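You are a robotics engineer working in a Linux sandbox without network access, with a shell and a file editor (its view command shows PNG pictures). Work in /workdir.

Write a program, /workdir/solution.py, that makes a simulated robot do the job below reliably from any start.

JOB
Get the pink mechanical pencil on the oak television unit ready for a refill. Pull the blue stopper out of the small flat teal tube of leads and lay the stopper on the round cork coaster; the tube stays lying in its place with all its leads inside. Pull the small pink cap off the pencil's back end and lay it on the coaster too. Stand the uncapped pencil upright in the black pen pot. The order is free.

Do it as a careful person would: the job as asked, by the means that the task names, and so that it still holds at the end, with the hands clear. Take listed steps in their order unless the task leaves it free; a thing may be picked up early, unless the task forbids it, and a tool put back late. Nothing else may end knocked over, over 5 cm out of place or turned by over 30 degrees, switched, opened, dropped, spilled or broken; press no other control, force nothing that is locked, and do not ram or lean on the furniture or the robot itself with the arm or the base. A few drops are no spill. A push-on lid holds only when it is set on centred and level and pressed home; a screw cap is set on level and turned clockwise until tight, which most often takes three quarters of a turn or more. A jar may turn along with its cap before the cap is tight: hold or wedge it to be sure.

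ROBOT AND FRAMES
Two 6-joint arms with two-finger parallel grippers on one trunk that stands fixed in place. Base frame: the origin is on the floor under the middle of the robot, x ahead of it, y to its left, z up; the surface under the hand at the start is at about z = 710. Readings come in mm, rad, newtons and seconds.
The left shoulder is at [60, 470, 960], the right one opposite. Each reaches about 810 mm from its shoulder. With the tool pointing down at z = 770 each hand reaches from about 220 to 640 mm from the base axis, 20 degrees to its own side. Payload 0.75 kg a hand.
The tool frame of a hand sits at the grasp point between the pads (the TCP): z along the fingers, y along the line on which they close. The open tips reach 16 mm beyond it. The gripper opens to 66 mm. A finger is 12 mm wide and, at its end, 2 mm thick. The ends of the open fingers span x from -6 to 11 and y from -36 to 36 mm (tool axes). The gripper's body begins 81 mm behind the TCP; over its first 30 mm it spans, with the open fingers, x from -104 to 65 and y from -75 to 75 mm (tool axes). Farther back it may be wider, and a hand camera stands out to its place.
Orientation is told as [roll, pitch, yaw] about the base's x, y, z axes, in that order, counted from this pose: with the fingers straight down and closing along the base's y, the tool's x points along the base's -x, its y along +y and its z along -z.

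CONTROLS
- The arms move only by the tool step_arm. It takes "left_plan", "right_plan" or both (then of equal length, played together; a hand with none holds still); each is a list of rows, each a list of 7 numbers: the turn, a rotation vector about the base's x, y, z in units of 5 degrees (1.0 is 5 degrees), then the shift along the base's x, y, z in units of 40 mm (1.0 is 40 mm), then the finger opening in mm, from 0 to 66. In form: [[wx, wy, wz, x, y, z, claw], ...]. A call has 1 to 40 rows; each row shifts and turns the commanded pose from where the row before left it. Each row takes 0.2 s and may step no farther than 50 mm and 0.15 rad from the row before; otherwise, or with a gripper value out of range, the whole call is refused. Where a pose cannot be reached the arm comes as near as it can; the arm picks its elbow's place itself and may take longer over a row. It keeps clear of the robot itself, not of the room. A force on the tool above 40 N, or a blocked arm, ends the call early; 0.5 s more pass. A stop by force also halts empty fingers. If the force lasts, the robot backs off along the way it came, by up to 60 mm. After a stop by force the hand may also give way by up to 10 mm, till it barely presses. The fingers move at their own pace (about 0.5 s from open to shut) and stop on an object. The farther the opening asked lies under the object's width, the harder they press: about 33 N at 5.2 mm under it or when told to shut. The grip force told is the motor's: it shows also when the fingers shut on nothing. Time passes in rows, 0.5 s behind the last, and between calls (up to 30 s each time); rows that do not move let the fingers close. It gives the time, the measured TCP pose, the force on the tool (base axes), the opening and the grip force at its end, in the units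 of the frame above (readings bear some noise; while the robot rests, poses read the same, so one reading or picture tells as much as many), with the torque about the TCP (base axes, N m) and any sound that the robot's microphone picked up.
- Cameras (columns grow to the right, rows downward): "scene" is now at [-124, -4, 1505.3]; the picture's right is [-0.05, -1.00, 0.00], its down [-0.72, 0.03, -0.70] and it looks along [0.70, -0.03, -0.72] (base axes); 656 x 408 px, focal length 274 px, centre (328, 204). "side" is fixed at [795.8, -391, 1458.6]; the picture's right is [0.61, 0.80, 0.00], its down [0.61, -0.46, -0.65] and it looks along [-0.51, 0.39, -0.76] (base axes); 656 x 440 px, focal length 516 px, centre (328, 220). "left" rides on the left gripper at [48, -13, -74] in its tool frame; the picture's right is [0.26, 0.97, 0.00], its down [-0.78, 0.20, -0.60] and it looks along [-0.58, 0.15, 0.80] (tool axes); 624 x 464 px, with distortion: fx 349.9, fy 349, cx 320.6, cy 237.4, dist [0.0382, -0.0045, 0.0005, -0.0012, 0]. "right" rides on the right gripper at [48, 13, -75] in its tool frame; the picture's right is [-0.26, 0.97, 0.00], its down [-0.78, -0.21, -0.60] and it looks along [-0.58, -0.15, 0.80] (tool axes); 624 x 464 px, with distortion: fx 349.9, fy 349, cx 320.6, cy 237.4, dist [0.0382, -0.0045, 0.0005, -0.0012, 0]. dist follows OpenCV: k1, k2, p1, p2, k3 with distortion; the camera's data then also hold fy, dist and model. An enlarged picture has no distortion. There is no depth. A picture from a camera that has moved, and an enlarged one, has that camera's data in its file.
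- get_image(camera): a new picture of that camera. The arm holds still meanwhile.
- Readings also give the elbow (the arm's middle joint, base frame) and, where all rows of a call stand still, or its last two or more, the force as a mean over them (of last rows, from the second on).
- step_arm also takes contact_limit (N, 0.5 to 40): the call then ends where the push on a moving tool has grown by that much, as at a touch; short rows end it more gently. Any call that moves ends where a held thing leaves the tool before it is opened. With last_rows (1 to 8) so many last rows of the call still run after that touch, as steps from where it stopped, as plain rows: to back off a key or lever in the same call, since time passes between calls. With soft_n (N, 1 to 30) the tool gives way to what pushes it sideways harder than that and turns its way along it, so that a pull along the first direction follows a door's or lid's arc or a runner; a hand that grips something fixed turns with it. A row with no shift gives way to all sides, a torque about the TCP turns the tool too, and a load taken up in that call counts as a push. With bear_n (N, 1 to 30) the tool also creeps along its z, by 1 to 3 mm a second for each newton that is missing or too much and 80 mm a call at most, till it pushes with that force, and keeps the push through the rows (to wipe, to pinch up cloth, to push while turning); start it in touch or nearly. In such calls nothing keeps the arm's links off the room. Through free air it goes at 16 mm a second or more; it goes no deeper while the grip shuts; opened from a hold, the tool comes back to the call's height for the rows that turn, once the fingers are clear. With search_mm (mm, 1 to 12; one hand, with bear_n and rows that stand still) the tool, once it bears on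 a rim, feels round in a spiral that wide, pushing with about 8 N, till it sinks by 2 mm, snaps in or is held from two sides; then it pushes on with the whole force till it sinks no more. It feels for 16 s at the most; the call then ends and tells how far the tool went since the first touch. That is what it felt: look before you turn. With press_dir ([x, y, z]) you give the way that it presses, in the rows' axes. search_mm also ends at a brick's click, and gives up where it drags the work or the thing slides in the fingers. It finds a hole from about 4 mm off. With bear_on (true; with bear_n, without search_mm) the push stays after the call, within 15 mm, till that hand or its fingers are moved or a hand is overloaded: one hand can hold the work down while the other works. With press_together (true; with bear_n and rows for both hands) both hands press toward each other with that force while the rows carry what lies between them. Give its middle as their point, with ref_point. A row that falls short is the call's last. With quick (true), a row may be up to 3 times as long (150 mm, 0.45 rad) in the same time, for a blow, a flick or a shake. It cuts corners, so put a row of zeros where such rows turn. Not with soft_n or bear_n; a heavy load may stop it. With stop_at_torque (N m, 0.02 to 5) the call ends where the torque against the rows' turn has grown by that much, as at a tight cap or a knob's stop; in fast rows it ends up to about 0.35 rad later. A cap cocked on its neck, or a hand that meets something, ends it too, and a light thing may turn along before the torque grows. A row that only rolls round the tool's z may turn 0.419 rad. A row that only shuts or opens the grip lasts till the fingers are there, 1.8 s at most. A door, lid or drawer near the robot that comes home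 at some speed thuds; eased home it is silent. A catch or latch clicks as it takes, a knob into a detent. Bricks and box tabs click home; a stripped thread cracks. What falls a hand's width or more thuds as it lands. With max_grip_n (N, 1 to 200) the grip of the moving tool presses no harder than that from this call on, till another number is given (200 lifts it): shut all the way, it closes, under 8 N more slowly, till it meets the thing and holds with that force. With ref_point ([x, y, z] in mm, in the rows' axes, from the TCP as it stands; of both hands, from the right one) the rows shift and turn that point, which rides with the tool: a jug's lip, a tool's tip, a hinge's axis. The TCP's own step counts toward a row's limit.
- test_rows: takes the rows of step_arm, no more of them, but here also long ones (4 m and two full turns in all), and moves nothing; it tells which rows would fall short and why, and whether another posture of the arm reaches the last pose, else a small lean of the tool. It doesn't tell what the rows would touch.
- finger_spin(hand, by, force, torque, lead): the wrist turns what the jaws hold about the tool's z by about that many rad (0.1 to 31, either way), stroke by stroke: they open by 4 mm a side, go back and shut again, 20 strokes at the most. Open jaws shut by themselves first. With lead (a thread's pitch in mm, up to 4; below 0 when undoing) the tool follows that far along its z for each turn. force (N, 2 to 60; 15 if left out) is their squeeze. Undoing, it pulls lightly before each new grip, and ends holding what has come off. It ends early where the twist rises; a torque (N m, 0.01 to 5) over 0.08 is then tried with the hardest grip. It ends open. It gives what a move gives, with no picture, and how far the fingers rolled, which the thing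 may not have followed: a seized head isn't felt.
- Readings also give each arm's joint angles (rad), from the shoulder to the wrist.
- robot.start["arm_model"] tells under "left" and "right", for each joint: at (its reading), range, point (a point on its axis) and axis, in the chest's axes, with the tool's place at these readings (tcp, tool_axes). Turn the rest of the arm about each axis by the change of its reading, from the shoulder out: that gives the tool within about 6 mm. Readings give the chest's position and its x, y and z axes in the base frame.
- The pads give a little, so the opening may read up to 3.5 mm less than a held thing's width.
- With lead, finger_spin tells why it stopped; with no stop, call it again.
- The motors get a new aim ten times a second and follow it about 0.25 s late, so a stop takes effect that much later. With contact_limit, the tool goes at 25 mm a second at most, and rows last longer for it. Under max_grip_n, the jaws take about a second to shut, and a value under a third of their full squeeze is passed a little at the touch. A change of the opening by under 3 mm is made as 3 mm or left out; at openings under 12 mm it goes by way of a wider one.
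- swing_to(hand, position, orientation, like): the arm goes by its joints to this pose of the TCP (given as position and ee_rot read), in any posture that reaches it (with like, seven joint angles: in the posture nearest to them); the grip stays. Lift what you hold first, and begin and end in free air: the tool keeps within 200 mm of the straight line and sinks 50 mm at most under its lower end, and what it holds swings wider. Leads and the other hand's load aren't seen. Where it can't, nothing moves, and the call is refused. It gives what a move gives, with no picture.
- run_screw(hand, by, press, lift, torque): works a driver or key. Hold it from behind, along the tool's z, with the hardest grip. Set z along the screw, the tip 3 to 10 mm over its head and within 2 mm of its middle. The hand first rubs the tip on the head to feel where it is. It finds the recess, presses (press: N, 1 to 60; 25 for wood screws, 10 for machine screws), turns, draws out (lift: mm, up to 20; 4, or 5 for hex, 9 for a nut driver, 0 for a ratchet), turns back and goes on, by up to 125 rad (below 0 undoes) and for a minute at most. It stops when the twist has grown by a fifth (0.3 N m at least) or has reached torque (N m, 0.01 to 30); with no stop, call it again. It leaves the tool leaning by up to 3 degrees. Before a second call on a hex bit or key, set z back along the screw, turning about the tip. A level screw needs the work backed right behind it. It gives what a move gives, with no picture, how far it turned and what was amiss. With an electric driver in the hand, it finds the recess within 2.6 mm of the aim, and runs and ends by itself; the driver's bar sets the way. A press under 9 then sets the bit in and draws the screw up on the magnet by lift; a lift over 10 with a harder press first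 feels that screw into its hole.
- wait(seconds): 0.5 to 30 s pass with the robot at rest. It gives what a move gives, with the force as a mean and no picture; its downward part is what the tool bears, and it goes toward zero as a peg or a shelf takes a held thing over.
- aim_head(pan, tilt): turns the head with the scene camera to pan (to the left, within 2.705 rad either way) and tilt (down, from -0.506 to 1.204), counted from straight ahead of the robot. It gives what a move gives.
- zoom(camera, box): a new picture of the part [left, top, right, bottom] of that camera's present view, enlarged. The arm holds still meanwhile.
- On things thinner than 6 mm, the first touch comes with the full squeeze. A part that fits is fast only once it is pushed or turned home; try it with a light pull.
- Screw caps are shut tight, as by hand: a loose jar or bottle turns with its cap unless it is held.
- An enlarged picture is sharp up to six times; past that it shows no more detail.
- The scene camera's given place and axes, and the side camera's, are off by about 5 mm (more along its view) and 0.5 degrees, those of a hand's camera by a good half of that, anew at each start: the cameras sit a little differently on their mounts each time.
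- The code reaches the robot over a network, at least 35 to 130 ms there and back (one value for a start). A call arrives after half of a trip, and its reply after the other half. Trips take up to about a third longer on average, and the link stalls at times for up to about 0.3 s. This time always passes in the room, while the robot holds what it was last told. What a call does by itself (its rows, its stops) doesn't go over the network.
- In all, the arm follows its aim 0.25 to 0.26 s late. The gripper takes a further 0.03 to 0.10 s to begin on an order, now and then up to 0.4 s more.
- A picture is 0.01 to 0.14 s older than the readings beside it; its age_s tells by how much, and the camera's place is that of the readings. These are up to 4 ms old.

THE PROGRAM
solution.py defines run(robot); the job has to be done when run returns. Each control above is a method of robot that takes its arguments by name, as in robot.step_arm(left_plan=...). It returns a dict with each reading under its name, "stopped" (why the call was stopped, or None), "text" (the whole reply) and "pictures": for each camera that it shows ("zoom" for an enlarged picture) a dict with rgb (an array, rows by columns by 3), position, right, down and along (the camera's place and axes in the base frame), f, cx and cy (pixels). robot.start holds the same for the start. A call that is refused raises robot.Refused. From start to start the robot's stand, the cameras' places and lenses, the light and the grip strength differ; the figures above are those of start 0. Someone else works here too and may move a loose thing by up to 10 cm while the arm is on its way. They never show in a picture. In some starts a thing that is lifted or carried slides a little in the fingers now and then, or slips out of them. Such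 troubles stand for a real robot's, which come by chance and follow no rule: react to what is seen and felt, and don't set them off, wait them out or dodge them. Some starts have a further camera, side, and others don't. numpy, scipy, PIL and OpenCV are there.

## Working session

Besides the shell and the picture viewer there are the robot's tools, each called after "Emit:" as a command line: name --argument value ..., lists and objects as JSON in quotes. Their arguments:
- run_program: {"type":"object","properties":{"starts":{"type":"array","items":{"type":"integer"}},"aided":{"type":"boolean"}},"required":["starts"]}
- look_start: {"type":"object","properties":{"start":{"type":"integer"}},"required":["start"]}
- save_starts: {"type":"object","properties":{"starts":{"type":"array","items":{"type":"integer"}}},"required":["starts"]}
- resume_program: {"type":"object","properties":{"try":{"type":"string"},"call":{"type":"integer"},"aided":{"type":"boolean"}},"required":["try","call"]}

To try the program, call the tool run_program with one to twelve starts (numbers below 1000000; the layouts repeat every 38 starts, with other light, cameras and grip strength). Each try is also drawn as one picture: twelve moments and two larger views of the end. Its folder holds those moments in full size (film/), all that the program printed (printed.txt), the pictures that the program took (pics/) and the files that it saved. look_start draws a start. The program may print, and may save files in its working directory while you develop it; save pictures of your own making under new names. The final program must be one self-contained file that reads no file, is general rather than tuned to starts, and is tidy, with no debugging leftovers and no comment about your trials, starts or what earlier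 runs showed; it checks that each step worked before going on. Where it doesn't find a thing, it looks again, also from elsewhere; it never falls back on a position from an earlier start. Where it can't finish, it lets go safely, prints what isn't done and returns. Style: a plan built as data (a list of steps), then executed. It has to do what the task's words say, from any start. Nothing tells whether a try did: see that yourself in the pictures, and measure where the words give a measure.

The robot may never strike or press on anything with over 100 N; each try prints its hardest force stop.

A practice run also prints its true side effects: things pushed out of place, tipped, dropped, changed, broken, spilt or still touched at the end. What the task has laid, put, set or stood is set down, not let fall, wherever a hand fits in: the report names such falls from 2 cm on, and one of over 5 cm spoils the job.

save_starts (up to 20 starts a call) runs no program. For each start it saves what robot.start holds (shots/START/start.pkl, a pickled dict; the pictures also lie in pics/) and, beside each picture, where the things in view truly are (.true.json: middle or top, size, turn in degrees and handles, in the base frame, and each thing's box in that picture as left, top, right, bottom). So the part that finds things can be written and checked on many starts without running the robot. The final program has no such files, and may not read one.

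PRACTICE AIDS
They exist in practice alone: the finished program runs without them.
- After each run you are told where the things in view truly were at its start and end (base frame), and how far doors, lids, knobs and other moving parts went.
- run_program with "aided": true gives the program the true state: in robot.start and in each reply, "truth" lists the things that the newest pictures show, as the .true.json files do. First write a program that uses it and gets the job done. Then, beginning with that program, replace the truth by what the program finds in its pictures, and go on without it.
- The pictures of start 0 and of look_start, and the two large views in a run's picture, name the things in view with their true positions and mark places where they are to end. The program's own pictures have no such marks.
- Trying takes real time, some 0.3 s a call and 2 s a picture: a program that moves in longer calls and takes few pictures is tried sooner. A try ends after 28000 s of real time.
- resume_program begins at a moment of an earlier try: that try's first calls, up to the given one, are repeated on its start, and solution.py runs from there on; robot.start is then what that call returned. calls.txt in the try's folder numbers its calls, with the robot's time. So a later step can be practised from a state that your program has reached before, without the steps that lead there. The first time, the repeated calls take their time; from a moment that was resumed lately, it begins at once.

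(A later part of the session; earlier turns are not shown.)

```bash
cd /workdir && cat src/d_arm.py src/e_room.py
```

```text
# ---------------------------------------------------------------- the arms

FINGERTIPS = shift(3.3, 0, 16)      # midway between the fingers' ends, in the tool frame
WIDE, AJAR, SHUT = 66.0, 30.0, 0.0

# Joints: shoulder swing, upper arm from upright, elbow from straight, forearm roll, wrist bend, wrist roll.
LOWEST = np.array([-3.0, -1.5, 0.42, -2.6, 0.2, -2.85])
HIGHEST = np.array([3.0, 1.39, 2.8, 2.6, 2.1, 2.85])
PLAY = np.array([2, 23, 7, 3, 4, 3]) / 1000     # how far friction holds each joint short of its aim

# Errors of the readings: the joints' zeros, then shift and turn of the base, then those of the hand.
FIRST_DOUBT = np.repeat([0.05, 0.05, 10, 0.006, 2.5, 0.006], 3)
BACKLASH = np.repeat([0.003, 0.012, 0, 0, 0, 0], 3)


class Arm:
    """One arm. It learns how far its joints sag under its aim, and how far its readings are off."""

    def __init__(self, robot, side, readings):
        self.robot, self.side, self.readings = robot, side, readings
        model = readings["arm_model"][side]
        shoulder, elbow, wrist, tool = np.array([*model["point"][1:6:2], model["tcp"]]) + readings["chest position"]
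        self.shoulder, self.links = shoulder, (norm(elbow - shoulder), norm(wrist - elbow), norm(tool - wrist))
        self.aim, self.claw = self.read_tool(), WIDE
        self.sag, self.play, self.way = np.zeros(6), PLAY, np.zeros(6)
        self.errors, self.doubt, self.last_seen = np.zeros(18), np.diag(FIRST_DOUBT ** 2), self.joints
        self.mount = inverse(self.tips) @ camera_pose(readings["pictures"][side])
        self.gain = 1.0
        self.taken_at = None        # the fingertips' pose where they took what they now hold

    def read_tool(self):
        tool = shift(*self.readings[self.side + "_position"])
        tool[:3, :3] = Rotation.from_euler("xyz", self.readings[self.side + "_ee_rot"]).as_matrix() * (-1, 1, -1)
        return tool

    @property
    def joints(self):
        return self.joints_of(self.read_tool()[None])[0]

    @property
    def tips(self):
        return self.tips_at(self.joints)

    @property
    def opening(self):
        return self.readings[self.side + "_opening"]

    def tool_at(self, q):
        upper, fore, hand = self.links
        return (shift(*self.shoulder) @ about_z(q[0]) @ about_y(q[1]) @ shift(z=upper) @ about_y(q[2]) @ shift(z=fore)
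                @ about_z(q[3]) @ about_y(q[4]) @ about_z(q[5]) @ shift(z=hand))

    def joints_of(self, tools):
        upper, fore, hand = self.links
        wrist = tools[:, :3, 3] - hand * tools[:, :3, 2] - self.shoulder
        span, swing = norm(wrist, axis=1), np.arctan2(wrist[:, 1], wrist[:, 0])
        bend = np.arccos(np.clip((span ** 2 - upper ** 2 - fore ** 2) / (2 * upper * fore), -1, 1))
        slope = np.arccos(wrist[:, 2] / span) - np.arctan2(fore * np.sin(bend), upper + fore * np.cos(bend))
        turn = Rotation.from_euler("ZY", np.column_stack([swing, slope + bend])).as_matrix().transpose(0, 2, 1)
        turn = turn @ tools[:, :3, :3]
        return np.column_stack([swing, slope, bend, np.arctan2(turn[:, 1, 2], turn[:, 0, 2]),
                                np.arccos(np.clip(turn[:, 2, 2], -1, 1)), np.arctan2(turn[:, 2, 1], -turn[:, 2, 0])])

    def tips_at(self, q, change=0.0):
        """Where the fingertips truly are when the joints read q."""
        zeros, base, hand = np.split(self.errors + change, 3)
        return nudged(np.eye(4), base) @ self.tool_at(q + zeros) @ nudged(FINGERTIPS, hand)

    def joints_to(self, tips):
        """What the joints read when the fingertips truly are at these poses."""
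        zeros, base, hand = np.split(self.errors, 3)
        tools = inverse(nudged(np.eye(4), base)) @ np.reshape(tips, (-1, 4, 4)) @ inverse(nudged(FINGERTIPS, hand))
        return self.joints_of(tools) - zeros

    def learn(self, seen, covariance):
        """A Kalman step on the readings' errors, from a sighting of the fingertips' pose."""
        q, before = self.joints, self.errors
        doubt = self.doubt + np.diag(BACKLASH ** 2) * min(0.1 + norm(q - self.last_seen), 1.0)
        noise = covariance + np.diag(np.repeat([0.3, 0.002], 3) ** 2)
        for _ in range(3):
            tips = self.tips_at(q)
            slope = np.column_stack([twist_between(tips, self.tips_at(q, 1e-4 * way)) for way in np.eye(18)]) / 1e-4
            gain = doubt @ slope.T @ inverse(slope @ doubt @ slope.T + noise)
            self.errors = before + gain @ (twist_between(tips, seen) + slope @ (self.errors - before))
        self.doubt, self.last_seen = doubt - gain @ slope @ doubt, q

    def view(self):
        view = View(self.robot.get_image(camera=self.side)["pictures"][self.side], self.gain)
        view.pose = self.tips @ self.mount
        return view

    def route(self, start, end, pace):
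        """Joint steps of about pace mm along the straight line, or joint by joint where the wrist can't follow that."""
        first, last = self.joints_to([start, end])
        twist = twist_between(start, end)
        count = int(max(norm(twist[:3]), 250 * norm(twist[3:]), 200 * np.abs(last - first).max()) / pace) + 1
        shares = np.linspace(0, 1, count + 1)[:, None]
        path = self.joints_to([nudged(start, step) for step in shares * twist])
        if np.abs(np.diff(path, axis=0)).max() > 0.3 or path[:, 4].min() < 0.15 or np.abs(path).max() > 2.95:
            path = first + shares * (last - first)
        return np.clip(path[1:], LOWEST - 0.08, HIGHEST + 0.02)

    def send(self, aims, claws=None):
        """Runs one row, or more where the step is long, for each of these joint aims."""
        rows = []
        for q, claw in zip(aims, claws or [self.claw] * len(aims)):
            twist = twist_between(self.aim, self.tool_at(q))
            count = int(max(norm(twist[:3]) / 48, norm(twist[3:]) / 0.14)) + 1
            rows += [[*(twist[3:] / (5 * DEG) / count).tolist(), *(twist[:3] / 40 / count).tolist(), claw]] * count
            self.aim, self.claw = self.tool_at(q), claw
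        for first in range(0, len(rows), 40):
            self.readings.update(self.robot.step_arm(**{self.side + "_plan": rows[first:first + 40]}))
            if self.readings["stopped"]:
                self.aim = self.tool_at(self.joints - self.sag)
                raise Trouble(f"the {self.side} arm was stopped: {self.readings['stopped']}")

    def follow(self, path, free=True):
        """Leads each joint by its play, then eases off so that it doesn't creep on.

        In free air, what a joint falls short is put down to its sag, or to its play if it has just turned back.
        """
        start, way, aims = self.joints, np.zeros(6), []
        for before, q in zip([start, *path], path):
            way = np.where(np.abs(q - before) > 0.001, np.sign(q - before), way)
            aims.append(q - self.sag + self.play * way)
        self.send(aims + [aims[-1]] * 2 + [path[-1] - self.sag])
        if free:
            miss = self.joints - path[-1]
            turned_back = (way * self.way < 0) & (np.abs(path[-1] - start).max() < 0.05)
            play = np.clip(self.play - 0.35 * miss * way * turned_back, 0.5 * PLAY, 1.5 * PLAY)
            self.sag, self.play = self.sag + miss + (play - self.play) * way, play
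        self.way = np.where(way == 0, self.way, way)

    def glide(self, end, pace=10.0, steps=3, free=True):
        """Moves the fingertips to a pose, in stretches of so many steps."""
        path = self.route(self.tips, end, pace)
        for stretch in np.array_split(path, -(-len(path) // steps)):
            self.follow(stretch, free)

    def settle(self, end, within=1.0):
        """Moves to a pose in free air and makes up for what it fell short."""
        for _ in range(5):
            self.glide(end)
            miss = twist_between(self.tips, end)
            if norm(miss[:3]) < within and norm(miss[3:]) < within * DEG:
                return

    def set_claw(self, *claws):
        self.send([self.joints_of(self.aim[None])[0]] * len(claws), claws)

# ---------------------------------------------------------------- choosing poses

DOWN = np.diag([1.0, -1.0, -1.0, 1.0])
LEANS = np.array([-50, -43, -35, -25, -12, 0, 12, 21, 28, 34]) * DEG
ALL_ROUND = np.arange(24) * 15 * DEG
MIDDLE = lying(400, 0)      # both hands reach this spot with ease

# The hand as balls (x, y, z, radius) in the fingertips' frame: fingers, rail, camera, bracket and wrist.
HAND = np.array([(0, side * y, z, radius) for side in (-1, 1)
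                 for y, z, radius in ((14, -6, 6), (18, -22, 10), (22, -45, 16), (26, -75, 24))]
                + [(x, y, -115, 26) for x in (-17, 17) for y in (-57, -19, 19, 57)]
                + [(52, -15, -100, 16), (52, 15, -100, 16), (-86, 0, -115, 30), (-55, 0, -125, 26),
                   (0, 0, -165, 42), (0, 0, -216, 42)], float)

# What stands in the way is told as upright posts (x, y, top, radius).
PLATFORM = np.array([[-9780, 0, 840, 10000]], float)
TABLE = np.array([[0, 0, TOP, 10000]], float)


def posts_of(thing, pose):
    discs = np.array(thing.footprint, float)
    return np.column_stack([apply(pose, discs * (1, 1, 0) + (0, 0, thing.height)), discs[:, 2]])


def balls_of(thing, pose=np.eye(4)):
    discs = np.array(thing.footprint, float)
    return np.column_stack([apply(pose, discs * (1, 1, 0) + (0, 0, thing.height / 2)), discs[:, 2]])


def placed(balls, poses):
    return balls[:, :3] @ poses[:, :3, :3].transpose(0, 2, 1) + poses[:, None, :3, 3]


def squeeze(room):
    """The cost of having only this share of the room that is wanted."""
    return np.where(room > 0.15, 8 * np.clip(1 - room, 0, 1) ** 2, np.inf)


def crowding(balls, poses, posts):
    """For each pose of the balls, the cost of their nearness to the posts. Tall posts are given more room."""
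    centres, room = placed(balls, poses), np.ones(len(poses))
    for x, y, top, radius in posts:
        beside = np.maximum(np.hypot(centres[..., 0] - x, centres[..., 1] - y) - radius, 0)
        gap = np.hypot(beside, np.maximum(centres[..., 2] - top, 0)) - balls[:, 3]
        room = np.minimum(room, gap.min(axis=1) / min(top - TOP + 6, 28))
    return squeeze(room)


def strain(joints):
    """For each posture, the cost of its nearness to the joints' limits."""
    room = np.minimum(joints - LOWEST, HIGHEST - joints) / (0.2, 0.15, 0.45, 0.5, 0.35, 0.3)
    return np.where(room.min(axis=1) > 0, 3 * (np.clip(1 - room, 0, 1) ** 2).sum(axis=1), np.inf)


def grip_pose(along, facing, lean):
    """The fingertips against a lying thing, just over the surface. The hand's camera faces a way and is raised by lean."""
    return shift(along, 0, 0.5 + 5 * abs(np.sin(lean))) @ about_z(facing) @ about_y(-lean) @ DOWN


def grips_at(alongs, sides=2, skew=0.0):
    return np.array([grip_pose(along, skew + 2 * np.pi * side / sides, lean)
                     for along in alongs for side in range(sides) for lean in LEANS])


def turning(joints, later):
    return 0.15 * ((later - joints) ** 2).sum(axis=-1)


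def poor_sight(grips):
    """The cost of a low camera, which sees the top at a flat angle."""
    return ramp(-grips[:, 2, 0], -0.35, 0.8) ** 2


def spots_round(pose, reach, spacing, turns):
    """Lying poses on a grid round this one, at each of these turns from it."""
    steps = np.arange(-reach, reach + 1, spacing)
    return np.array([shift(x, y) @ pose @ about_z(turn) for x in steps for y in steps for turn in turns
                     if np.hypot(x, y) <= reach])


def offsets(spots, pose):
    """How far each spot is shifted and how far it is turned from a pose."""
    turned = wrap(np.arctan2(spots[:, 1, 0], spots[:, 0, 0]) - heading_of(pose))
    return norm(spots[:, :2, 3] - pose[:2, 3], axis=1), np.abs(turned)


def cheapest(costs):
    return np.unravel_index(np.argmin(costs), costs.shape)
```

```bash
cd /workdir && cat src/f_job.py
```

```text
# ---------------------------------------------------------------- the job

SURVEYED = ((400, 160), (400, -160), (640, 160), (640, -160))
HOVER = 60.0


class Job:
    def __init__(self, robot):
        self.robot = robot
        readings = dict(robot.start)
        self.arms = self.left, self.right = Arm(robot, "left", readings), Arm(robot, "right", readings)
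        self.scene = View(robot.start["pictures"]["scene"], 1.0)
        self.gain, self.map = None, None
        self.poses, self.capped, self.home = {}, {}, None

    # ------------------------------------------------------------ looking

    def zoom(self, x, y, z=TOP, width=135):
        """The head camera's enlarged picture round a point."""
        rows, columns = self.scene.picture["rgb"].shape[:2]
        height = width * rows // columns
        u, v = self.scene.project((x, y, z))
        left, top = int(np.clip(u - width / 2, 0, columns - width)), int(np.clip(v - height / 2, 0, rows - height))
        return self.robot.zoom(camera="scene", box=[left, top, left + width, top + height])["pictures"]["zoom"]

    def survey(self):
        """Maps the top and finds the things on it, with both arms out of the way."""
        pictures = [self.zoom(x, y) for x, y in SURVEYED]
        self.gain = red_gain(np.vstack([picture["rgb"] for picture in pictures]))
        self.map = TableMap([View(picture, self.gain) for picture in pictures])
        before, self.poses = self.poses, {}
        for thing, (pose, score) in ((COASTER, self.map.find_coaster()), (POT, self.map.find_pot())):
            if score > 0.3:
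                self.poses[thing] = pose
        for body in CAP_OF:
            self.find_pair(self.map.views, body, before.get(body))

    def find_pair(self, views, body, before):
        """Finds a body and its cap, on it or apart from it."""
        cap = CAP_OF[body]
        fits = [(match, view, pose) for view in views for pose, match in view.search(body.parts + seated(body))]
        match, view, pose = max(fits, key=lambda fit: fit[0], default=(0, None, None))
        self.capped[body] = match > 0.2 and view.match(seated(body), pose[None])[0] > 0.3
        if self.capped[body]:
            self.poses[body], self.poses[cap] = pose, pose @ shift(body.seat)
            return
        fits = [fit for view in views for fit in view.search(body.parts) if fit[1] > 0.2]
        if fits:
            self.poses[body] = max(fits, key=lambda fit: fit[1])[0]
        fits = [fit for view in views for fit in view.search(cap.parts, 90 * DEG) if fit[1] > 0.2]
        if body in self.poses:
            axis = posts_of(body, self.poses[body])[:, :2]
            fits = [fit for fit in fits if norm(axis - fit[0][:2, 3], axis=1).min() > 8]
        if fits:
            self.poses[cap] = max(fits, key=lambda fit: fit[1])[0]

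    def place_view(self, arm, view, guess, sigmas):
        view.pose = guess @ arm.mount
        tips, match, covariance = self.map.align(view, guess, sigmas)
        if match > 0.55:
            arm.learn(tips, covariance)
        view.pose = arm.tips @ arm.mount
        return match > 0.55

    def calibrate(self, arm):
        """Finds the fingertips in the hand's camera, and the hand over the map."""
        side = np.sign(arm.shoulder[1])
        for x, y in ((380, 110), (360, 220), (440, 170)):
            self.travel(arm, lying(x, side * y, np.pi, TOP + 170) @ DOWN)
            view = arm.view()
            arm.gain = red_gain(view.picture["rgb"])
            views = [View(picture, arm.gain) for picture in (view.picture, self.robot.start["pictures"][arm.side])]
            arm.mount = fingertip_mount(views, arm.mount, WIDE)
            for x, y, turn in sorted(product((0, -25, 25), (0, -25, 25), (0, -0.1, 0.1)), key=np.count_nonzero):
                if self.place_view(arm, views[0], nudged(arm.tips, (x, y, 0, 0, 0, turn)), (8, 5, 2.5, 1.5, 1)):
                    return
        raise Trouble(f"the {arm.side} hand can't find its place over the top")

    def get_ready(self):
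        for arm in self.arms:
            self.park(arm)
        self.survey()
        for arm in self.arms:
            self.calibrate(arm)
            self.park(arm)

    def parts_of(self, thing):
        return thing.parts + (seated(thing) if self.capped.get(thing) else ())

    def check_unmoved(self):
        """No bare wood may show where the pot and the coaster were."""
        things = [thing for thing in (POT, COASTER) if thing in self.poses]
        if things:
            view = View(self.zoom(*np.mean([self.poses[thing][:2, 3] for thing in things], axis=0)), self.gain)
            for thing in things:
                floor = apply(self.poses[thing], cells(range(-28, 29), range(-28, 29), 4.0))
                if (view.sample(floor, "oak")[0] > 0.7).mean() > 0.15:
                    raise Trouble(f"the {thing.name} has been moved")

    # ------------------------------------------------------------ choosing

    def posts(self, *but):
        """All that stands in the way, but for these things and their caps."""
        but += tuple(CAP_OF[body] for body in but if self.capped.get(body))
        return np.vstack([PLATFORM] + [posts_of(thing, pose) for thing, pose in self.poses.items() if thing not in but])

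    @staticmethod
    def cost(arm, tips, posts):
        """How awkward each of these fingertip poses is."""
        flat = tips.reshape(-1, 4, 4)
        cost = strain(arm.joints_to(flat))
        reached = np.isfinite(cost)
        cost[reached] += crowding(HAND, flat[reached], posts)
        return cost.reshape(tips.shape[:-2])

    def pulling_costs(self, body, spots):
        """For each spot of the body, the cost of the best pair of grips for pulling its cap, and those grips."""
        holds, pulls, posts = grips_at([body.hold_at]), grips_at([body.seat]), self.posts(body)
        front = (placed(HAND, holds)[..., 0] + HAND[:, 3]).max(axis=1)
        back = (placed(HAND, pulls)[..., 0] - HAND[:, 3]).min(axis=1)
        holding = self.cost(self.left, spots[:, None] @ holds, posts) + poor_sight(holds)
        pulling = self.cost(self.right, spots[:, None] @ pulls, posts) + poor_sight(pulls)
        costs = holding[:, :, None] + pulling[:, None, :] + squeeze((back - front[:, None]) / 35)
        costs = costs.reshape(len(spots), -1)
        hold, pull = np.divmod(costs.argmin(axis=1), len(pulls))
        return costs.min(axis=1), holds[hold], pulls[pull]

    def laying_costs(self, arm, thing, spots, held):
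        """The cost of setting a thing down, for each spot and each way of holding it."""
        return self.cost(arm, spots[:, None] @ held, self.posts(thing, COASTER))

    def carrying(self, thing, spots, costs, alongs=None):
        """The best way to bring a thing to one of these spots: its cost, the arm, the grip, the held pose, the spot.

        A grip that is askew turns the thing square to the fingers as they shut.
        """
        alongs, pose = alongs or thing.carry_at, self.poses[thing]
        skews = np.array([0, -12, 12, -24, 24]) * DEG
        held = grips_at(alongs, thing.sides)
        askew = np.array([grips_at(alongs, thing.sides, skew) for skew in skews])
        shortlist = np.argsort(costs)[:1500]
        spots, costs, best = spots[shortlist], costs[shortlist], (np.inf,)
        for arm in self.arms:
            taking = self.cost(arm, pose @ askew, self.posts(thing)) + 6 * np.abs(skews)[:, None]
            grips = askew[taking.argmin(axis=0), np.arange(len(held))]
            total = taking.min(axis=0) + poor_sight(held) + self.laying_costs(arm, thing, spots, held) + costs[:, None]
            total += turning(arm.joints_to(pose @ grips), arm.joints_to(spots[:, None] @ held).reshape(*total.shape, 6))
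            spot, way = cheapest(total)
            if total[spot, way] < best[0]:
                best = total[spot, way], arm, grips[way], held[way], spots[spot]
        if len(best) == 1:
            raise Trouble(f"no hand can bring the {thing.name} there")
        return best

    def working_spots(self, body):
        """Spots where both hands can get at a body, and their costs. The first is where it lies."""
        pose = self.poses[body]
        spots = np.concatenate([pose[None], spots_round(pose, 60, 10, np.arange(-9, 10) * 10 * DEG),
                                spots_round(MIDDLE, 160, 32, ALL_ROUND)])
        shifted, turned = offsets(spots, pose)
        upset = shifted / 25 + 2 * ramp(shifted, 40, 50) + turned if body is TUBE else shifted / 150 + turned / 2
        costs = self.pulling_costs(body, spots)[0] + crowding(balls_of(body), spots, self.posts(body)) + upset
        costs[0] -= 1.5
        return spots, costs

    def coaster_spots(self, cap):
        """Spots on the coaster, and dearer ones on the top from which a hand can bring the cap there."""
        coaster, held = self.poses[COASTER], grips_at(cap.carry_at, cap.sides)
        on = spots_round(shift(z=COASTER.height) @ coaster, 36, 9, ALL_ROUND)
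        on_costs = (offsets(on, coaster)[0] / 24) ** 2 + crowding(balls_of(cap), on, self.posts(cap, COASTER))
        off = spots_round(MIDDLE, 120, 20, ALL_ROUND)
        onward = [self.cost(arm, off[:, None] @ held, self.posts(cap)) + poor_sight(held)
                  + (self.laying_costs(arm, cap, on, held) + on_costs[:, None]).min(axis=0) for arm in self.arms]
        off_costs = np.minimum(np.min(onward, axis=(0, 2)), 20) + 3
        off_costs += crowding(balls_of(cap) + (0, 0, 0, 12), off, self.posts(cap))
        return np.concatenate([on, off]), np.concatenate([on_costs, off_costs])

    # ------------------------------------------------------------ moving

    def travel(self, arm, end, load=None, held=None):
        """Up, across at the least height that is clear, and down. An empty hand stays above the pot's height."""
        start, other = arm.tips, self.right if arm is self.left else self.left
        balls = HAND if load is None else np.vstack([HAND, balls_of(load, inverse(held))])
        tops = placed(HAND, other.tips[None])[0] + HAND[:, 3:] * (0, 0, 1)
        posts = np.vstack([self.posts(load), TABLE, np.column_stack([tops, HAND[:, 3]])])
        least = max(start[2, 3], end[2, 3], TOP + (20 if load else 130))
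        options = []
        for height in least + np.arange(0, 161, 20):
            above = [shift(z=height - pose[2, 3]) @ pose for pose in (start, end)]
            path = np.array([arm.tips_at(q) for q in arm.route(*above, 15)])
            options.append((min(crowding(balls, path, posts).max(), 20) + (height - least) / 50, height, above))
        *_, above = min(options)
        for pose in (*above, end):
            if norm(twist_between(arm.tips, pose) * np.repeat([1, 200], 3)) > 8:
                arm.glide(pose, *((10.0, 3) if load else (28.0, 12)))

    def park(self, arm):
        self.travel(arm, lying(300, 380 * np.sign(arm.shoulder[1]), np.pi, TOP + 225) @ DOWN)

    def refit(self, view, thing, turn):
        pose, match = view.locate(self.parts_of(thing), self.poses[thing], turn=turn)
        if match < 0.15:
            raise Trouble(f"the {thing.name} is not where it was")
        self.poses[thing] = pose

    def take(self, arm, thing, grip):
        """Brings the open fingers down round the thing, by sight, and shuts them on it."""
        self.travel(arm, shift(z=HOVER + 50) @ self.poses[thing] @ grip)
        self.check_unmoved()
        arm.set_claw(WIDE)
        for height in (HOVER, 25):
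            arm.settle(shift(z=height) @ self.poses[thing] @ grip, 4.0)
            view = arm.view()
            self.place_view(arm, view, arm.tips, (5, 2.5, 1.5, 1))
            self.refit(view, thing, 12 * DEG)
        arm.set_claw(AJAR)
        for _ in range(4):
            arm.glide(shift(z=7) @ self.poses[thing] @ grip)
            arm.settle(self.poses[thing] @ grip, 1.3)
            self.refit(arm.view(), thing, 0.0)
            miss = twist_between(grip, inverse(self.poses[thing]) @ arm.tips)
            if np.all(np.abs(miss) < (1.5, 2.5, 1.5, 0.05, 0.07, 0.05)):
                break
        else:
            raise Trouble(f"the fingers can't be lined up on the {thing.name}")
        if thing is TUBE and self.home is None:
            self.home = self.poses[TUBE]
        arm.taken_at = arm.tips
        arm.set_claw(18.0, 14.0, 10.0, SHUT, SHUT)
        self.check_held(arm, thing)

    @staticmethod
    def check_held(arm, thing):
        if not 2.5 < arm.opening < 17:
            raise Trouble(f"the {thing.name} is not in the {arm.side} hand")

    def release(self, arm):
        """Opens gently and lifts the fingers clear."""
        if arm.claw == SHUT:
            arm.set_claw(*(min(arm.opening + more, WIDE) for more in (0, 3.5, 7, 12, 17)))
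        arm.taken_at = None
        arm.glide(shift(z=25) @ arm.tips, 6.0, 5)

    def lower(self, arm, end):
        arm.glide(shift(z=6) @ end)
        arm.settle(end, 1.5)

    def set_down(self, arm, thing, held, spot):
        self.travel(arm, shift(z=15) @ spot @ held, thing, held)
        self.check_held(arm, thing)
        self.check_unmoved()
        self.lower(arm, spot @ held)
        self.poses[thing] = spot
        self.release(arm)

    def carry(self, thing, spots, costs, alongs=None):
        _, arm, grip, held, spot = self.carrying(thing, spots, costs, alongs)
        self.take(arm, thing, grip)
        self.set_down(arm, thing, held, spot)

    def clear_hands(self):
        for arm in (self.right, self.left):
            if arm.claw == SHUT:
                self.release(arm)
            self.park(arm)

    # ------------------------------------------------------------ the steps

    def uncap(self, body):
        """The left hand holds the body on the top, and the right one pulls its cap off and sets it down.

        A body that they can't both get at is only moved to where they can.
        """
        cap = CAP_OF[body]
        spots, costs = self.working_spots(body)
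        if costs[0] > costs.min() or np.isinf(costs[0]):
            return self.carry(body, spots[1:], costs[1:])
        _, (hold,), (pull,) = self.pulling_costs(body, spots[:1])
        self.take(self.left, body, hold)
        self.take(self.right, body, pull)
        self.pull(body)
        self.release(self.left)
        self.park(self.left)
        held = shift(-body.seat) @ pull
        spots, costs = self.coaster_spots(cap)
        costs += self.laying_costs(self.right, cap, spots, held[None])[:, 0]
        costs += turning(self.right.joints, self.right.joints_to(spots @ held)) + offsets(spots, self.right.tips)[0] / 200
        self.set_down(self.right, cap, held, spots[np.argmin(costs)])

    def pull(self, body):
        start, apart = self.right.tips, distance(self.left.tips, self.right.tips)
        way = self.poses[body][:3, 0]
        for length in range(5, 90, 5):
            self.right.follow(self.right.joints_to(shift(*length * way) @ start), free=False)
            if distance(self.left.tips, self.right.tips) > apart + 18:
                break
        else:
            raise Trouble(f"the {CAP_OF[body].name} won't come off")
        self.check_held(self.right, CAP_OF[body])
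        self.capped[body] = False
        self.right.taken_at = shift(*25 * way) @ start

    def is_uncapped(self, body):
        return not self.capped[body]

    def lay_on_coaster(self, cap):
        self.carry(cap, *self.coaster_spots(cap))

    def is_on_coaster(self, cap):
        return distance(self.poses[cap], self.poses[COASTER]) < 42

    def put_back(self, tube):
        spots = spots_round(self.home, 12, 4, np.arange(-4, 5) * 5 * DEG)
        shifted, turned = offsets(spots, self.home)
        self.carry(tube, spots, shifted / 2 + turned / (3 * DEG))

    def is_in_place(self, tube):
        if self.home is None:
            return True
        (shifted,), (turned,) = offsets(self.poses[tube][None], self.home)
        return shifted < 8 and turned < 10 * DEG

    def stand_in_pot(self, pencil):
        upright = shift(z=70) @ about_y(-np.pi / 2) @ shift(z=-5.3)
        spots = np.array([self.poses[POT] @ about_z(turn) @ upright for turn in ALL_ROUND])
        self.carry(pencil, spots, np.zeros(len(spots)), (36, 42))
        self.potted = True

    def is_in_pot(self, pencil):
        return getattr(self, "potted", False)


@dataclass(frozen=True)
class Step:
    words: str
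    things: tuple       # what has to be in sight; the step works on the first
    is_done: object
    do: object


PLAN = [
    Step("pull the stopper out of the tube", (TUBE, STOPPER, COASTER), Job.is_uncapped, Job.uncap),
    Step("lay the stopper on the coaster", (STOPPER, COASTER), Job.is_on_coaster, Job.lay_on_coaster),
    Step("leave the tube lying in its place", (TUBE,), Job.is_in_place, Job.put_back),
    Step("pull the cap off the pencil", (PENCIL, CAP, COASTER), Job.is_uncapped, Job.uncap),
    Step("lay the cap on the coaster", (CAP, COASTER), Job.is_on_coaster, Job.lay_on_coaster),
    Step("stand the pencil in the pot", (PENCIL, POT), Job.is_in_pot, Job.stand_in_pot),
]


def run(robot):
    job = Job(robot)
    job.get_ready()
    for step in PLAN:
        for _ in range(3):
            if not all(thing in job.poses for thing in step.things):
                return print("missing", step.words)
            if step.is_done(job, step.things[0]):
                break
            try:
                step.do(job, step.things[0])
            except Trouble as trouble:
                print(f"{step.words}: {trouble}")
            job.clear_hands()
            job.survey()
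        else:
            if not step.is_done(job, step.things[0]):
                return print("gave up")
```

```bash
cd /workdir && cat dev/tail.py dev/plan.py dev/vw.py dev/lib.py; ls runs; ls runs/010_start2 runs/010_start2/film; cat /tmp/half.py
```

```text
# ======== development tracer
import pickle, traceback, time
np.set_printoptions(linewidth=220, suppress=True, precision=1)
_T = dict(f=None, robot=None, n=0, truth={}, views=[], job=None)
def note(*a):
    if _T['f'] is None: _T['f'] = open('trace.txt', 'w')
    print('#%d' % _T['n'], *a, file=_T['f'], flush=True)
def _xyh(p): return '(%.1f,%.1f,%.1f,%.1f°)' % (*p[:3, 3], heading_of(p) / DEG)
def _tw(t): return '%s %s°' % (t[:3], t[3:] / DEG)
class _R:
    def __init__(s, r): s.r = r; s.start = r.start; s.Refused = r.Refused
    def __getattr__(s, k):
        f = getattr(s.r, k)
        def g(**kw):
            _T['n'] += 1
            r = f(**kw)
            for t in r.get('truth') or []: _T['truth'][t['name']] = (_T['n'], t)
            if r.get('stopped'): note('STOPPED', r['stopped'])
            for l in r['text'].split('\n'):
                if k == 'step_arm' and not l.startswith(('clock', 'left_', 'right_', 'chest', 'head pan', 'left joints', 'right joints', 'truth')): note('TEXT', l[:250])
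            return r
        return g
def _wrap(cls, name, before=None, after=None):
    f = getattr(cls, name)
    def g(self, *a, **k):
        c = before(self, *a, **k) if before else None
        r = f(self, *a, **k)
        if after: after(self, r, c, *a, **k)
        return r
    setattr(cls, name, g)
def _follow(self, r, c, path, free=True):
    rd = self.readings
    note('  ', self.side[0], 'n%d' % len(path), 'F' if free else 'c', _xyh(self.tips), 'miss', _tw(twist_between(self.tips_at(path[-1]), self.tips)), 'sag', (self.sag * 1e3).round().astype(int), 'w%.0f' % (self.play[1] * 1e3), 'F', np.round(rd[self.side + '_contact_force']).astype(int), 'o', self.opening,
         *(('other', _xyh(o.tips), np.round(rd[o.side + '_contact_force']).astype(int), o.opening) for o in _T['job'].arms if o is not self and o.claw == SHUT), 't%.0f' % rd['clock'])
_wrap(Arm, 'follow', after=_follow)
_wrap(Arm, 'set_claw', after=lambda s, r, c, *a: note('claw', s.side[0], np.round(a, 1), '->', s.opening, s.readings[s.side + '_grasp_force'], _xyh(s.tips)))
_wrap(Arm, 'learn', before=lambda s, seen, cov: note('learn', s.side[0], _tw(twist_between(s.tips, seen)), 'sd', np.sqrt(np.diag(cov))[:3]))
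_wrap(TableMap, 'align', after=lambda s, r, c, *a: note('align cc %.2f' % r[1]))
def _keep(kind, view, **k):
    _T['views'].append(dict(kind=kind, n=_T['n'], picture=view.picture, pose=view.pose.copy(), truth=dict(_T['truth']), **k))
def _loc(view, r, c, parts, guess, *a, **k):
    if _T.get('refit'): note('locate %.2f' % r[1], _xyh(r[0]), 'moved', _xyh(inverse(guess) @ r[0])); _keep('hand', view, guess=guess, found=r, parts=parts)
_wrap(View, 'locate', after=_loc)
_wrap(Job, 'refit', before=lambda *a: _T.update(refit=1), after=lambda *a: _T.update(refit=0))
_wrap(Arm, 'send', after=lambda s, r, c, aims, claws=None: _T['views'].append(dict(kind='send', n=_T['n'], side=s.side, aims=np.array(aims), q=s.joints, q0=c, claws=claws)), before=lambda s, *a: s.joints)
_wrap(Job, 'take', before=lambda s, arm, thing, g: note('TAKE', arm.side, thing.name, _xyh(s.poses[thing]), 'x%.0f f%.0f l%.0f' % (g[0, 3], heading_of(g) / DEG, np.arcsin(g[2, 0]) / DEG), np.round(arm.joints_to(s.poses[thing] @ g)[0] * 100)))
_wrap(Job, 'set_down', before=lambda s, arm, thing, held, spot: note('SET', arm.side, thing.name, _xyh(spot), np.round(arm.joints_to(spot @ held)[0] * 100)))
_wrap(Job, 'pull', before=lambda s, b: note('PULL', b.name))
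_wrap(Job, 'calibrate', after=lambda s, r, c, arm: note('CAL', arm.side, arm.errors[:6] * 1e3, arm.errors[6:9], arm.mount[:3, 3]))
def _survey(s, r, c):
    note('SURVEY', *('%s%s' % (t.name, _xyh(p)) for t, p in s.poses.items()), [b.name for b in s.capped if s.capped[b]])
    if _T['truth']: note('TRUTH', *('%s%s y%.0f t%.0f' % (k, t['centre'], t.get('yaw', 0), t.get('tilt', 0)) for k, (n, t) in _T['truth'].items() if n > _T['n'] - 4 and 'button' not in k))
    for v in s.map.views: _keep('scene', v, poses={t.name: p for t, p in s.poses.items()})
_wrap(Job, 'survey', after=_survey, before=lambda s: _T.update(refit=0))
_wrap(Job, '__init__', after=lambda s, r, c, robot: _T.update(job=s))
_run, _print = run, print
def run(robot):
    t = time.time()
    try: _run(_R(robot))
    except Exception: print(traceback.format_exc()[-1500:])
    finally:
        for a in _T['job'].arms: note('END', a.side, a.errors[:6] * 1e3, a.errors[6:9])
        note('real %.0f s, cpu %.0f' % (time.time() - t, time.process_time()))
        pickle.dump(_T['views'], open('views.pkl', 'wb'))
_ti = Trouble.__init__
def _tinit(s, *a): _ti(s, *a); note('TROUBLE', *a)
Trouble.__init__ = _tinit
import sys,pickle,time,glob
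exec(''.join(open(f).read()+'\n' for f in sorted(glob.glob('src/[a-f]_*.py'))))
np.set_printoptions(linewidth=200,suppress=True,precision=2)
class R: start=pickle.load(open('shots/0/start.pkl','rb'))
def xyh(p): return '(%.0f,%.0f,%.0f°)'%(*p[:2,3],heading_of(p)/DEG)
def gs(g): return '[x%.0f f%.0f l%.0f]'%(g[0,3],heading_of(g)/DEG,np.arcsin(g[2,0])/DEG)
def layout(o):
    J=Job(R); J.poses={TUBE:lying(416+o[0],120+o[1],np.pi),PENCIL:lying(470+o[0],-63+o[1],-np.pi/2),COASTER:lying(560+o[0],50+o[1]),POT:lying(590+o[0],-150+o[1])}
    J.capped={TUBE:True,PENCIL:True}; J.out=[]
    def take(arm,thing,grip):
        q=arm.joints_to(J.poses[thing]@grip)[0]; J.out.append('take %s %s %s %s q%s'%(arm.side[0],thing.name,xyh(J.poses[thing]),gs(grip),q[1:]))
        J.worst=max(J.worst,strain(q[None])[0])
        if thing is TUBE and J.home is None: J.home=J.poses[TUBE]
        T=arm.tool_at(q); arm.read_tool=lambda:T
    def set_down(arm,thing,held,spot):
        q=arm.joints_to(spot@held)[0]; J.out.append('   lay %s %s q%s'%(thing.name,xyh(spot),q[1:])); J.poses[thing]=spot; J.worst=max(J.worst,strain(q[None])[0])
    def pull(body): J.capped[body]=False
    J.worst=0; J.take,J.set_down,J.pull=take,set_down,pull; J.release=J.park=lambda a:0
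    return J
def sim(J):
    for b,c in CAP_OF.items(): J.poses[c]=J.poses[b]@shift(b.seat)
    ok=True
    for step in PLAN:
        for i in range(4):
            if step.is_done(J,step.things[0]): break
            try: step.do(J,step.things[0])
            except Trouble as e: J.out.append('TROUBLE %s'%e); ok=False; break
            for b,c in CAP_OF.items():
                if J.capped[b]: J.poses[c]=J.poses[b]@shift(b.seat)
        else: J.out.append('TROUBLE loops '+step.words); ok=False
    return ok
if __name__=='__main__':
  for o in ((0,0),(50,50),(100,0),(50,0)):
    J=layout(o); t=time.time(); sim(J); print(o,'%.1fs'%(time.time()-t),'worst %.1f'%J.worst); print('\n'.join(J.out))
import sys,pickle,glob
exec(''.join(open(f).read()+'\n' for f in sorted(glob.glob('src/[a-f]_*.py'))))
np.set_printoptions(linewidth=200,suppress=True,precision=1)
def paint(v):
    L=v.layers; o=np.zeros(L['blue'].shape+(3,),np.float32)
    o+=(L['oak'][...,None]*[90,70,40]).astype(np.float32)
    for k,c in dict(blue=(0,0,255),red=(255,0,0),pink=(255,150,255),teal=(0,200,160),white=(255,255,255),cork=(255,220,0)).items(): o+=np.clip(L[k],0,1)[...,None]*np.float32(c)
    return np.clip(o,0,255).astype(np.uint8)
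def mk(e):
    v=View(e['picture'],e.get('gain') or red_gain(e['picture']['rgb'])); v.pose=e['pose'].copy(); return v
def outline(im,v,parts,pose,col=(0,255,0),k=1,o=(0,0)):
    for c,x in parts:
        p=(np.column_stack(v.project(apply(pose,x)))-o+.5)*k-.5
        cv2.polylines(im,[(cv2.convexHull(p.astype(np.float32))*16).astype(np.int32)],True,col,1,cv2.LINE_AA,4)
def sheet(ims,cols,out='dev/s.png'):
    h=max(i.shape[0] for i in ims); w=max(i.shape[1] for i in ims); W=np.zeros((h*-(-len(ims)//cols),w*cols,3),np.uint8)
    for n,i in enumerate(ims): W[n//cols*h:n//cols*h+i.shape[0],n%cols*w:n%cols*w+i.shape[1]]=i
    cv2.imwrite(out,W[...,::-1])
def label(im,t): cv2.putText(im,t,(3,12),0,.4,(255,255,0),1); return im
if __name__=='__main__':
    V=pickle.load(open(glob.glob('runs/%s/views.pkl'%sys.argv[1])[0],'rb')); ims=[]; k=float(sys.argv[3])
    for a in sys.argv[4:]:
        e=[e for e in V if e['n']==int(a.rstrip('p')) and e['kind']=='hand'][0]; v=mk(e)
        im=cv2.resize(paint(v) if a.endswith('p') else e['picture']['rgb'],None,fx=k,fy=k,interpolation=cv2.INTER_AREA)
        outline(im,v,e['parts'],e['found'][0],k=k); ims.append(label(im,a))
    sheet(ims,int(sys.argv[2]))
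import numpy as np, pickle
from scipy.spatial.transform import Rotation as Rot
R0=np.diag([-1.,1.,-1.])
def rpy2R(e): return Rot.from_euler('xyz',e).as_matrix()@R0
def rv(v): return Rot.from_rotvec(v).as_matrix()
def vec(R): return Rot.from_matrix(R).as_rotvec()
def toolR(az,lean):
    """az: azimuth of the tool's +x (camera side); lean>0: camera side up"""
    return rv([0,0,np.radians(az)-np.pi])@rv([0,np.radians(lean),0])@R0
class Kin:
    def __init__(s,m,chest):
        k=[0,1,3,4,5,6]
        s.q0=np.array(m['at'])[k]; s.rng=np.array(m['range'])[k]; s.pt=np.array(m['point'])[k]+chest
        s.ax=np.array(m['axis'])[k]; s.ax/=np.linalg.norm(s.ax,axis=1)[:,None]
        s.p=np.array(m['tcp'])+chest; s.R=Rot.from_matrix(np.array(m['tool_axes']).T).as_matrix()
    def fk(s,q):
        R=np.eye(3); t=np.zeros(3); A=[];P=[]
        for a,p,d in zip(s.ax,s.pt,q-s.q0):
            A.append(R@a);P.append(R@p+t)
            r=rv(a*d); t=t+R@(p-r@p); R=R@r
        p=R@s.p+t; A=np.array(A);P=np.array(P)
        return p,R@s.R,np.vstack([np.cross(A,p-P).T,A.T])
    def ik(s,p,R,q):
        q=np.array(q,float)
        for i in range(100):
            a,B,J=s.fk(q); e=np.r_[(p-a)/200,vec(R@B.T)]; J=J.copy(); J[:3]/=200
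            if np.linalg.norm(e)<1e-5: break
            d=np.linalg.solve(J.T@J+1e-4*np.eye(6),J.T@e); q=np.clip(q+d/max(1,abs(d).max()/0.3),s.rng[:,0],s.rng[:,1])
        return q,np.linalg.norm(e)*200
def proj(p,X):
    d=np.array(X,float)-p['position']; z=d@p['along']
    return np.stack([p['cx']+p['f']*(d@p['right'])/z,p['cy']+p['f']*(d@p['down'])/z],-1)
class Dev:
    def __init__(s,robot):
        s.r=robot; s.last=robot.start; s.log=[]
        s.cmd={h:s.pose(h) for h in('left','right')}; s.claw={'left':66,'right':66}
    def pose(s,h): return np.array(s.last[h+'_position']),rpy2R(s.last[h+'_ee_rot'])
    def rec(s,kind,r,**k): s.log.append(dict(kind=kind,r=r,last={a:b for a,b in s.last.items() if a!='pictures'},cmd=dict(s.cmd),**k))
    def go(s,h,p,R=None,claw=None,n=None,still=0,**kw):
        p0,Ra=s.cmd[h]; R=Ra if R is None else R; p=np.array(p,float)
        if claw is not None: s.claw[h]=claw
        w=vec(R@Ra.T); d=p-p0
        n=n or int(max(1,np.ceil(np.linalg.norm(d)/25),np.ceil(np.linalg.norm(w)/0.12)))
        rows=[[*(np.degrees(w)/5/n),*(d/40/n),s.claw[h]]]*n+[[0,0,0,0,0,0,s.claw[h]]]*still
        s.last=s.r.step_arm(**{h+'_plan':rows},**kw); s.cmd[h]=(p,R); s.rec('move',s.last,h=h)
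        return s.show(h)
    def show(s,h):
        a,B=s.pose(h); p,R=s.cmd[h]
        if 0: print(h[0],'%.1f'%s.last['clock'],'cmd',p.round(1),'err',(a-p).round(1),np.degrees(vec(B@R.T)).round(1),'F',s.last[h+'_contact_force'],s.last[h+'_opening'],s.last['stopped'] or '')
    def pic(s,cam):
        r=s.r.get_image(camera=cam); s.rec('pic',r,cam=cam); return r['pictures'][cam]
    def zoom(s,cam,X,w,p):
        u=proj(p,X); h=w*p['rgb'].shape[0]/p['rgb'].shape[1]
        r=s.r.zoom(camera=cam,box=[int(u[0]-w/2),int(u[1]-h/2),int(u[0]+w/2),int(u[1]+h/2)]); s.rec('zoom',r,cam=cam); return r['pictures']['zoom']
    def save(s): pickle.dump(dict(start=s.r.start,log=s.log),open('log.pkl','wb'))
def Rz(a): c,s=np.cos(a),np.sin(a); return np.array([[c,-s,0],[s,c,0],[0,0,1.]])
def Ry(a): c,s=np.cos(a),np.sin(a); return np.array([[c,0,s],[0,1.,0],[-s,0,c]])
class AK:
    def __init__(s,m,chest):
        pt=np.array(m['point'])+chest; s.S=pt[1]; s.sg=np.sign(m['axis'][0][2])
        u,f=pt[3]-pt[1],pt[5]-pt[3]; s.L1,s.L2=np.linalg.norm(u),np.linalg.norm(f); s.L3=np.linalg.norm(m['tcp']+chest-pt[5])
        s.b=np.arccos(u[2]/s.L1)-m['at'][1]
    def fk(s,q):
        A=Rz(s.sg*q[0]); F=A@Ry(q[1]+q[2]); R=F@Rz(s.sg*q[3])@Ry(q[4])@Rz(s.sg*q[5])
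        return s.S+s.L1*(A@Ry(q[1]+s.b))[:,2]+s.L2*F[:,2]+s.L3*R[:,2],R
    def ik(s,p,R):
        w=p-s.L3*R[:,2]-s.S; d=np.linalg.norm(w); az=np.arctan2(w[1],w[0])
        e=np.arccos(np.clip((d*d-s.L1**2-s.L2**2)/(2*s.L1*s.L2),-1,1))
        q2=np.arccos(w[2]/d)-np.arctan2(s.L2*np.sin(e),s.L1+s.L2*np.cos(e))-s.b; q3=e+s.b
        W=(Rz(az)@Ry(q2+q3)).T@R
        return np.array([s.sg*az,q2,q3,s.sg*np.arctan2(W[1,2],W[0,2]),np.arccos(W[2,2]),s.sg*np.arctan2(W[2,1],-W[2,0])])
def goq(D,K,h,q1):
    p0,Ra=D.cmd[h]; q0=K.ik(p0,Ra); n=int(min(40,max(1,np.ceil(abs((q1-q0)*[2.5,2.5,2.5,1.5,1.5,1.5]).max()/.1)))); rows=[]
    for i in range(1,n+1):
        p,R=K.fk(q0+(q1-q0)*i/n); rows.append([*np.degrees(vec(R@Ra.T))/5,*(p-p0)/40,D.claw[h]]); p0,Ra=p,R
    D.last=D.r.step_arm(**{h+'_plan':rows}); D.cmd[h]=(p0,Ra); D.rec('move',D.last,h=h)
003_start0
004_start0
004_start4
005_start0
005_start8
006_start0
006_start8
007_start0
007_start8
008_start11
008_start13
008_start28
008_start3
008_start31
008_start34
008_start6
008_start7
009_start0
010_start0
010_start2
010_start4
010_start6
runs/010_start2:
calls.txt
film
film.png
pics
printed.txt
solution.py
trace.txt
views.pkl

runs/010_start2/film:
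00_0s.png
01_22s.png
02_41s.png
03_63s.png
04_79s.png
05_98s.png
06_123s.png
07_147s.png
08_174s.png
09_220s.png
10_258s.png
11_302s.png
_run2 = run
def run(robot):
    if robot.start['left_position'][1] > 120: del PLAN[:3]
    else: del PLAN[3:]
    _run2(robot)
```

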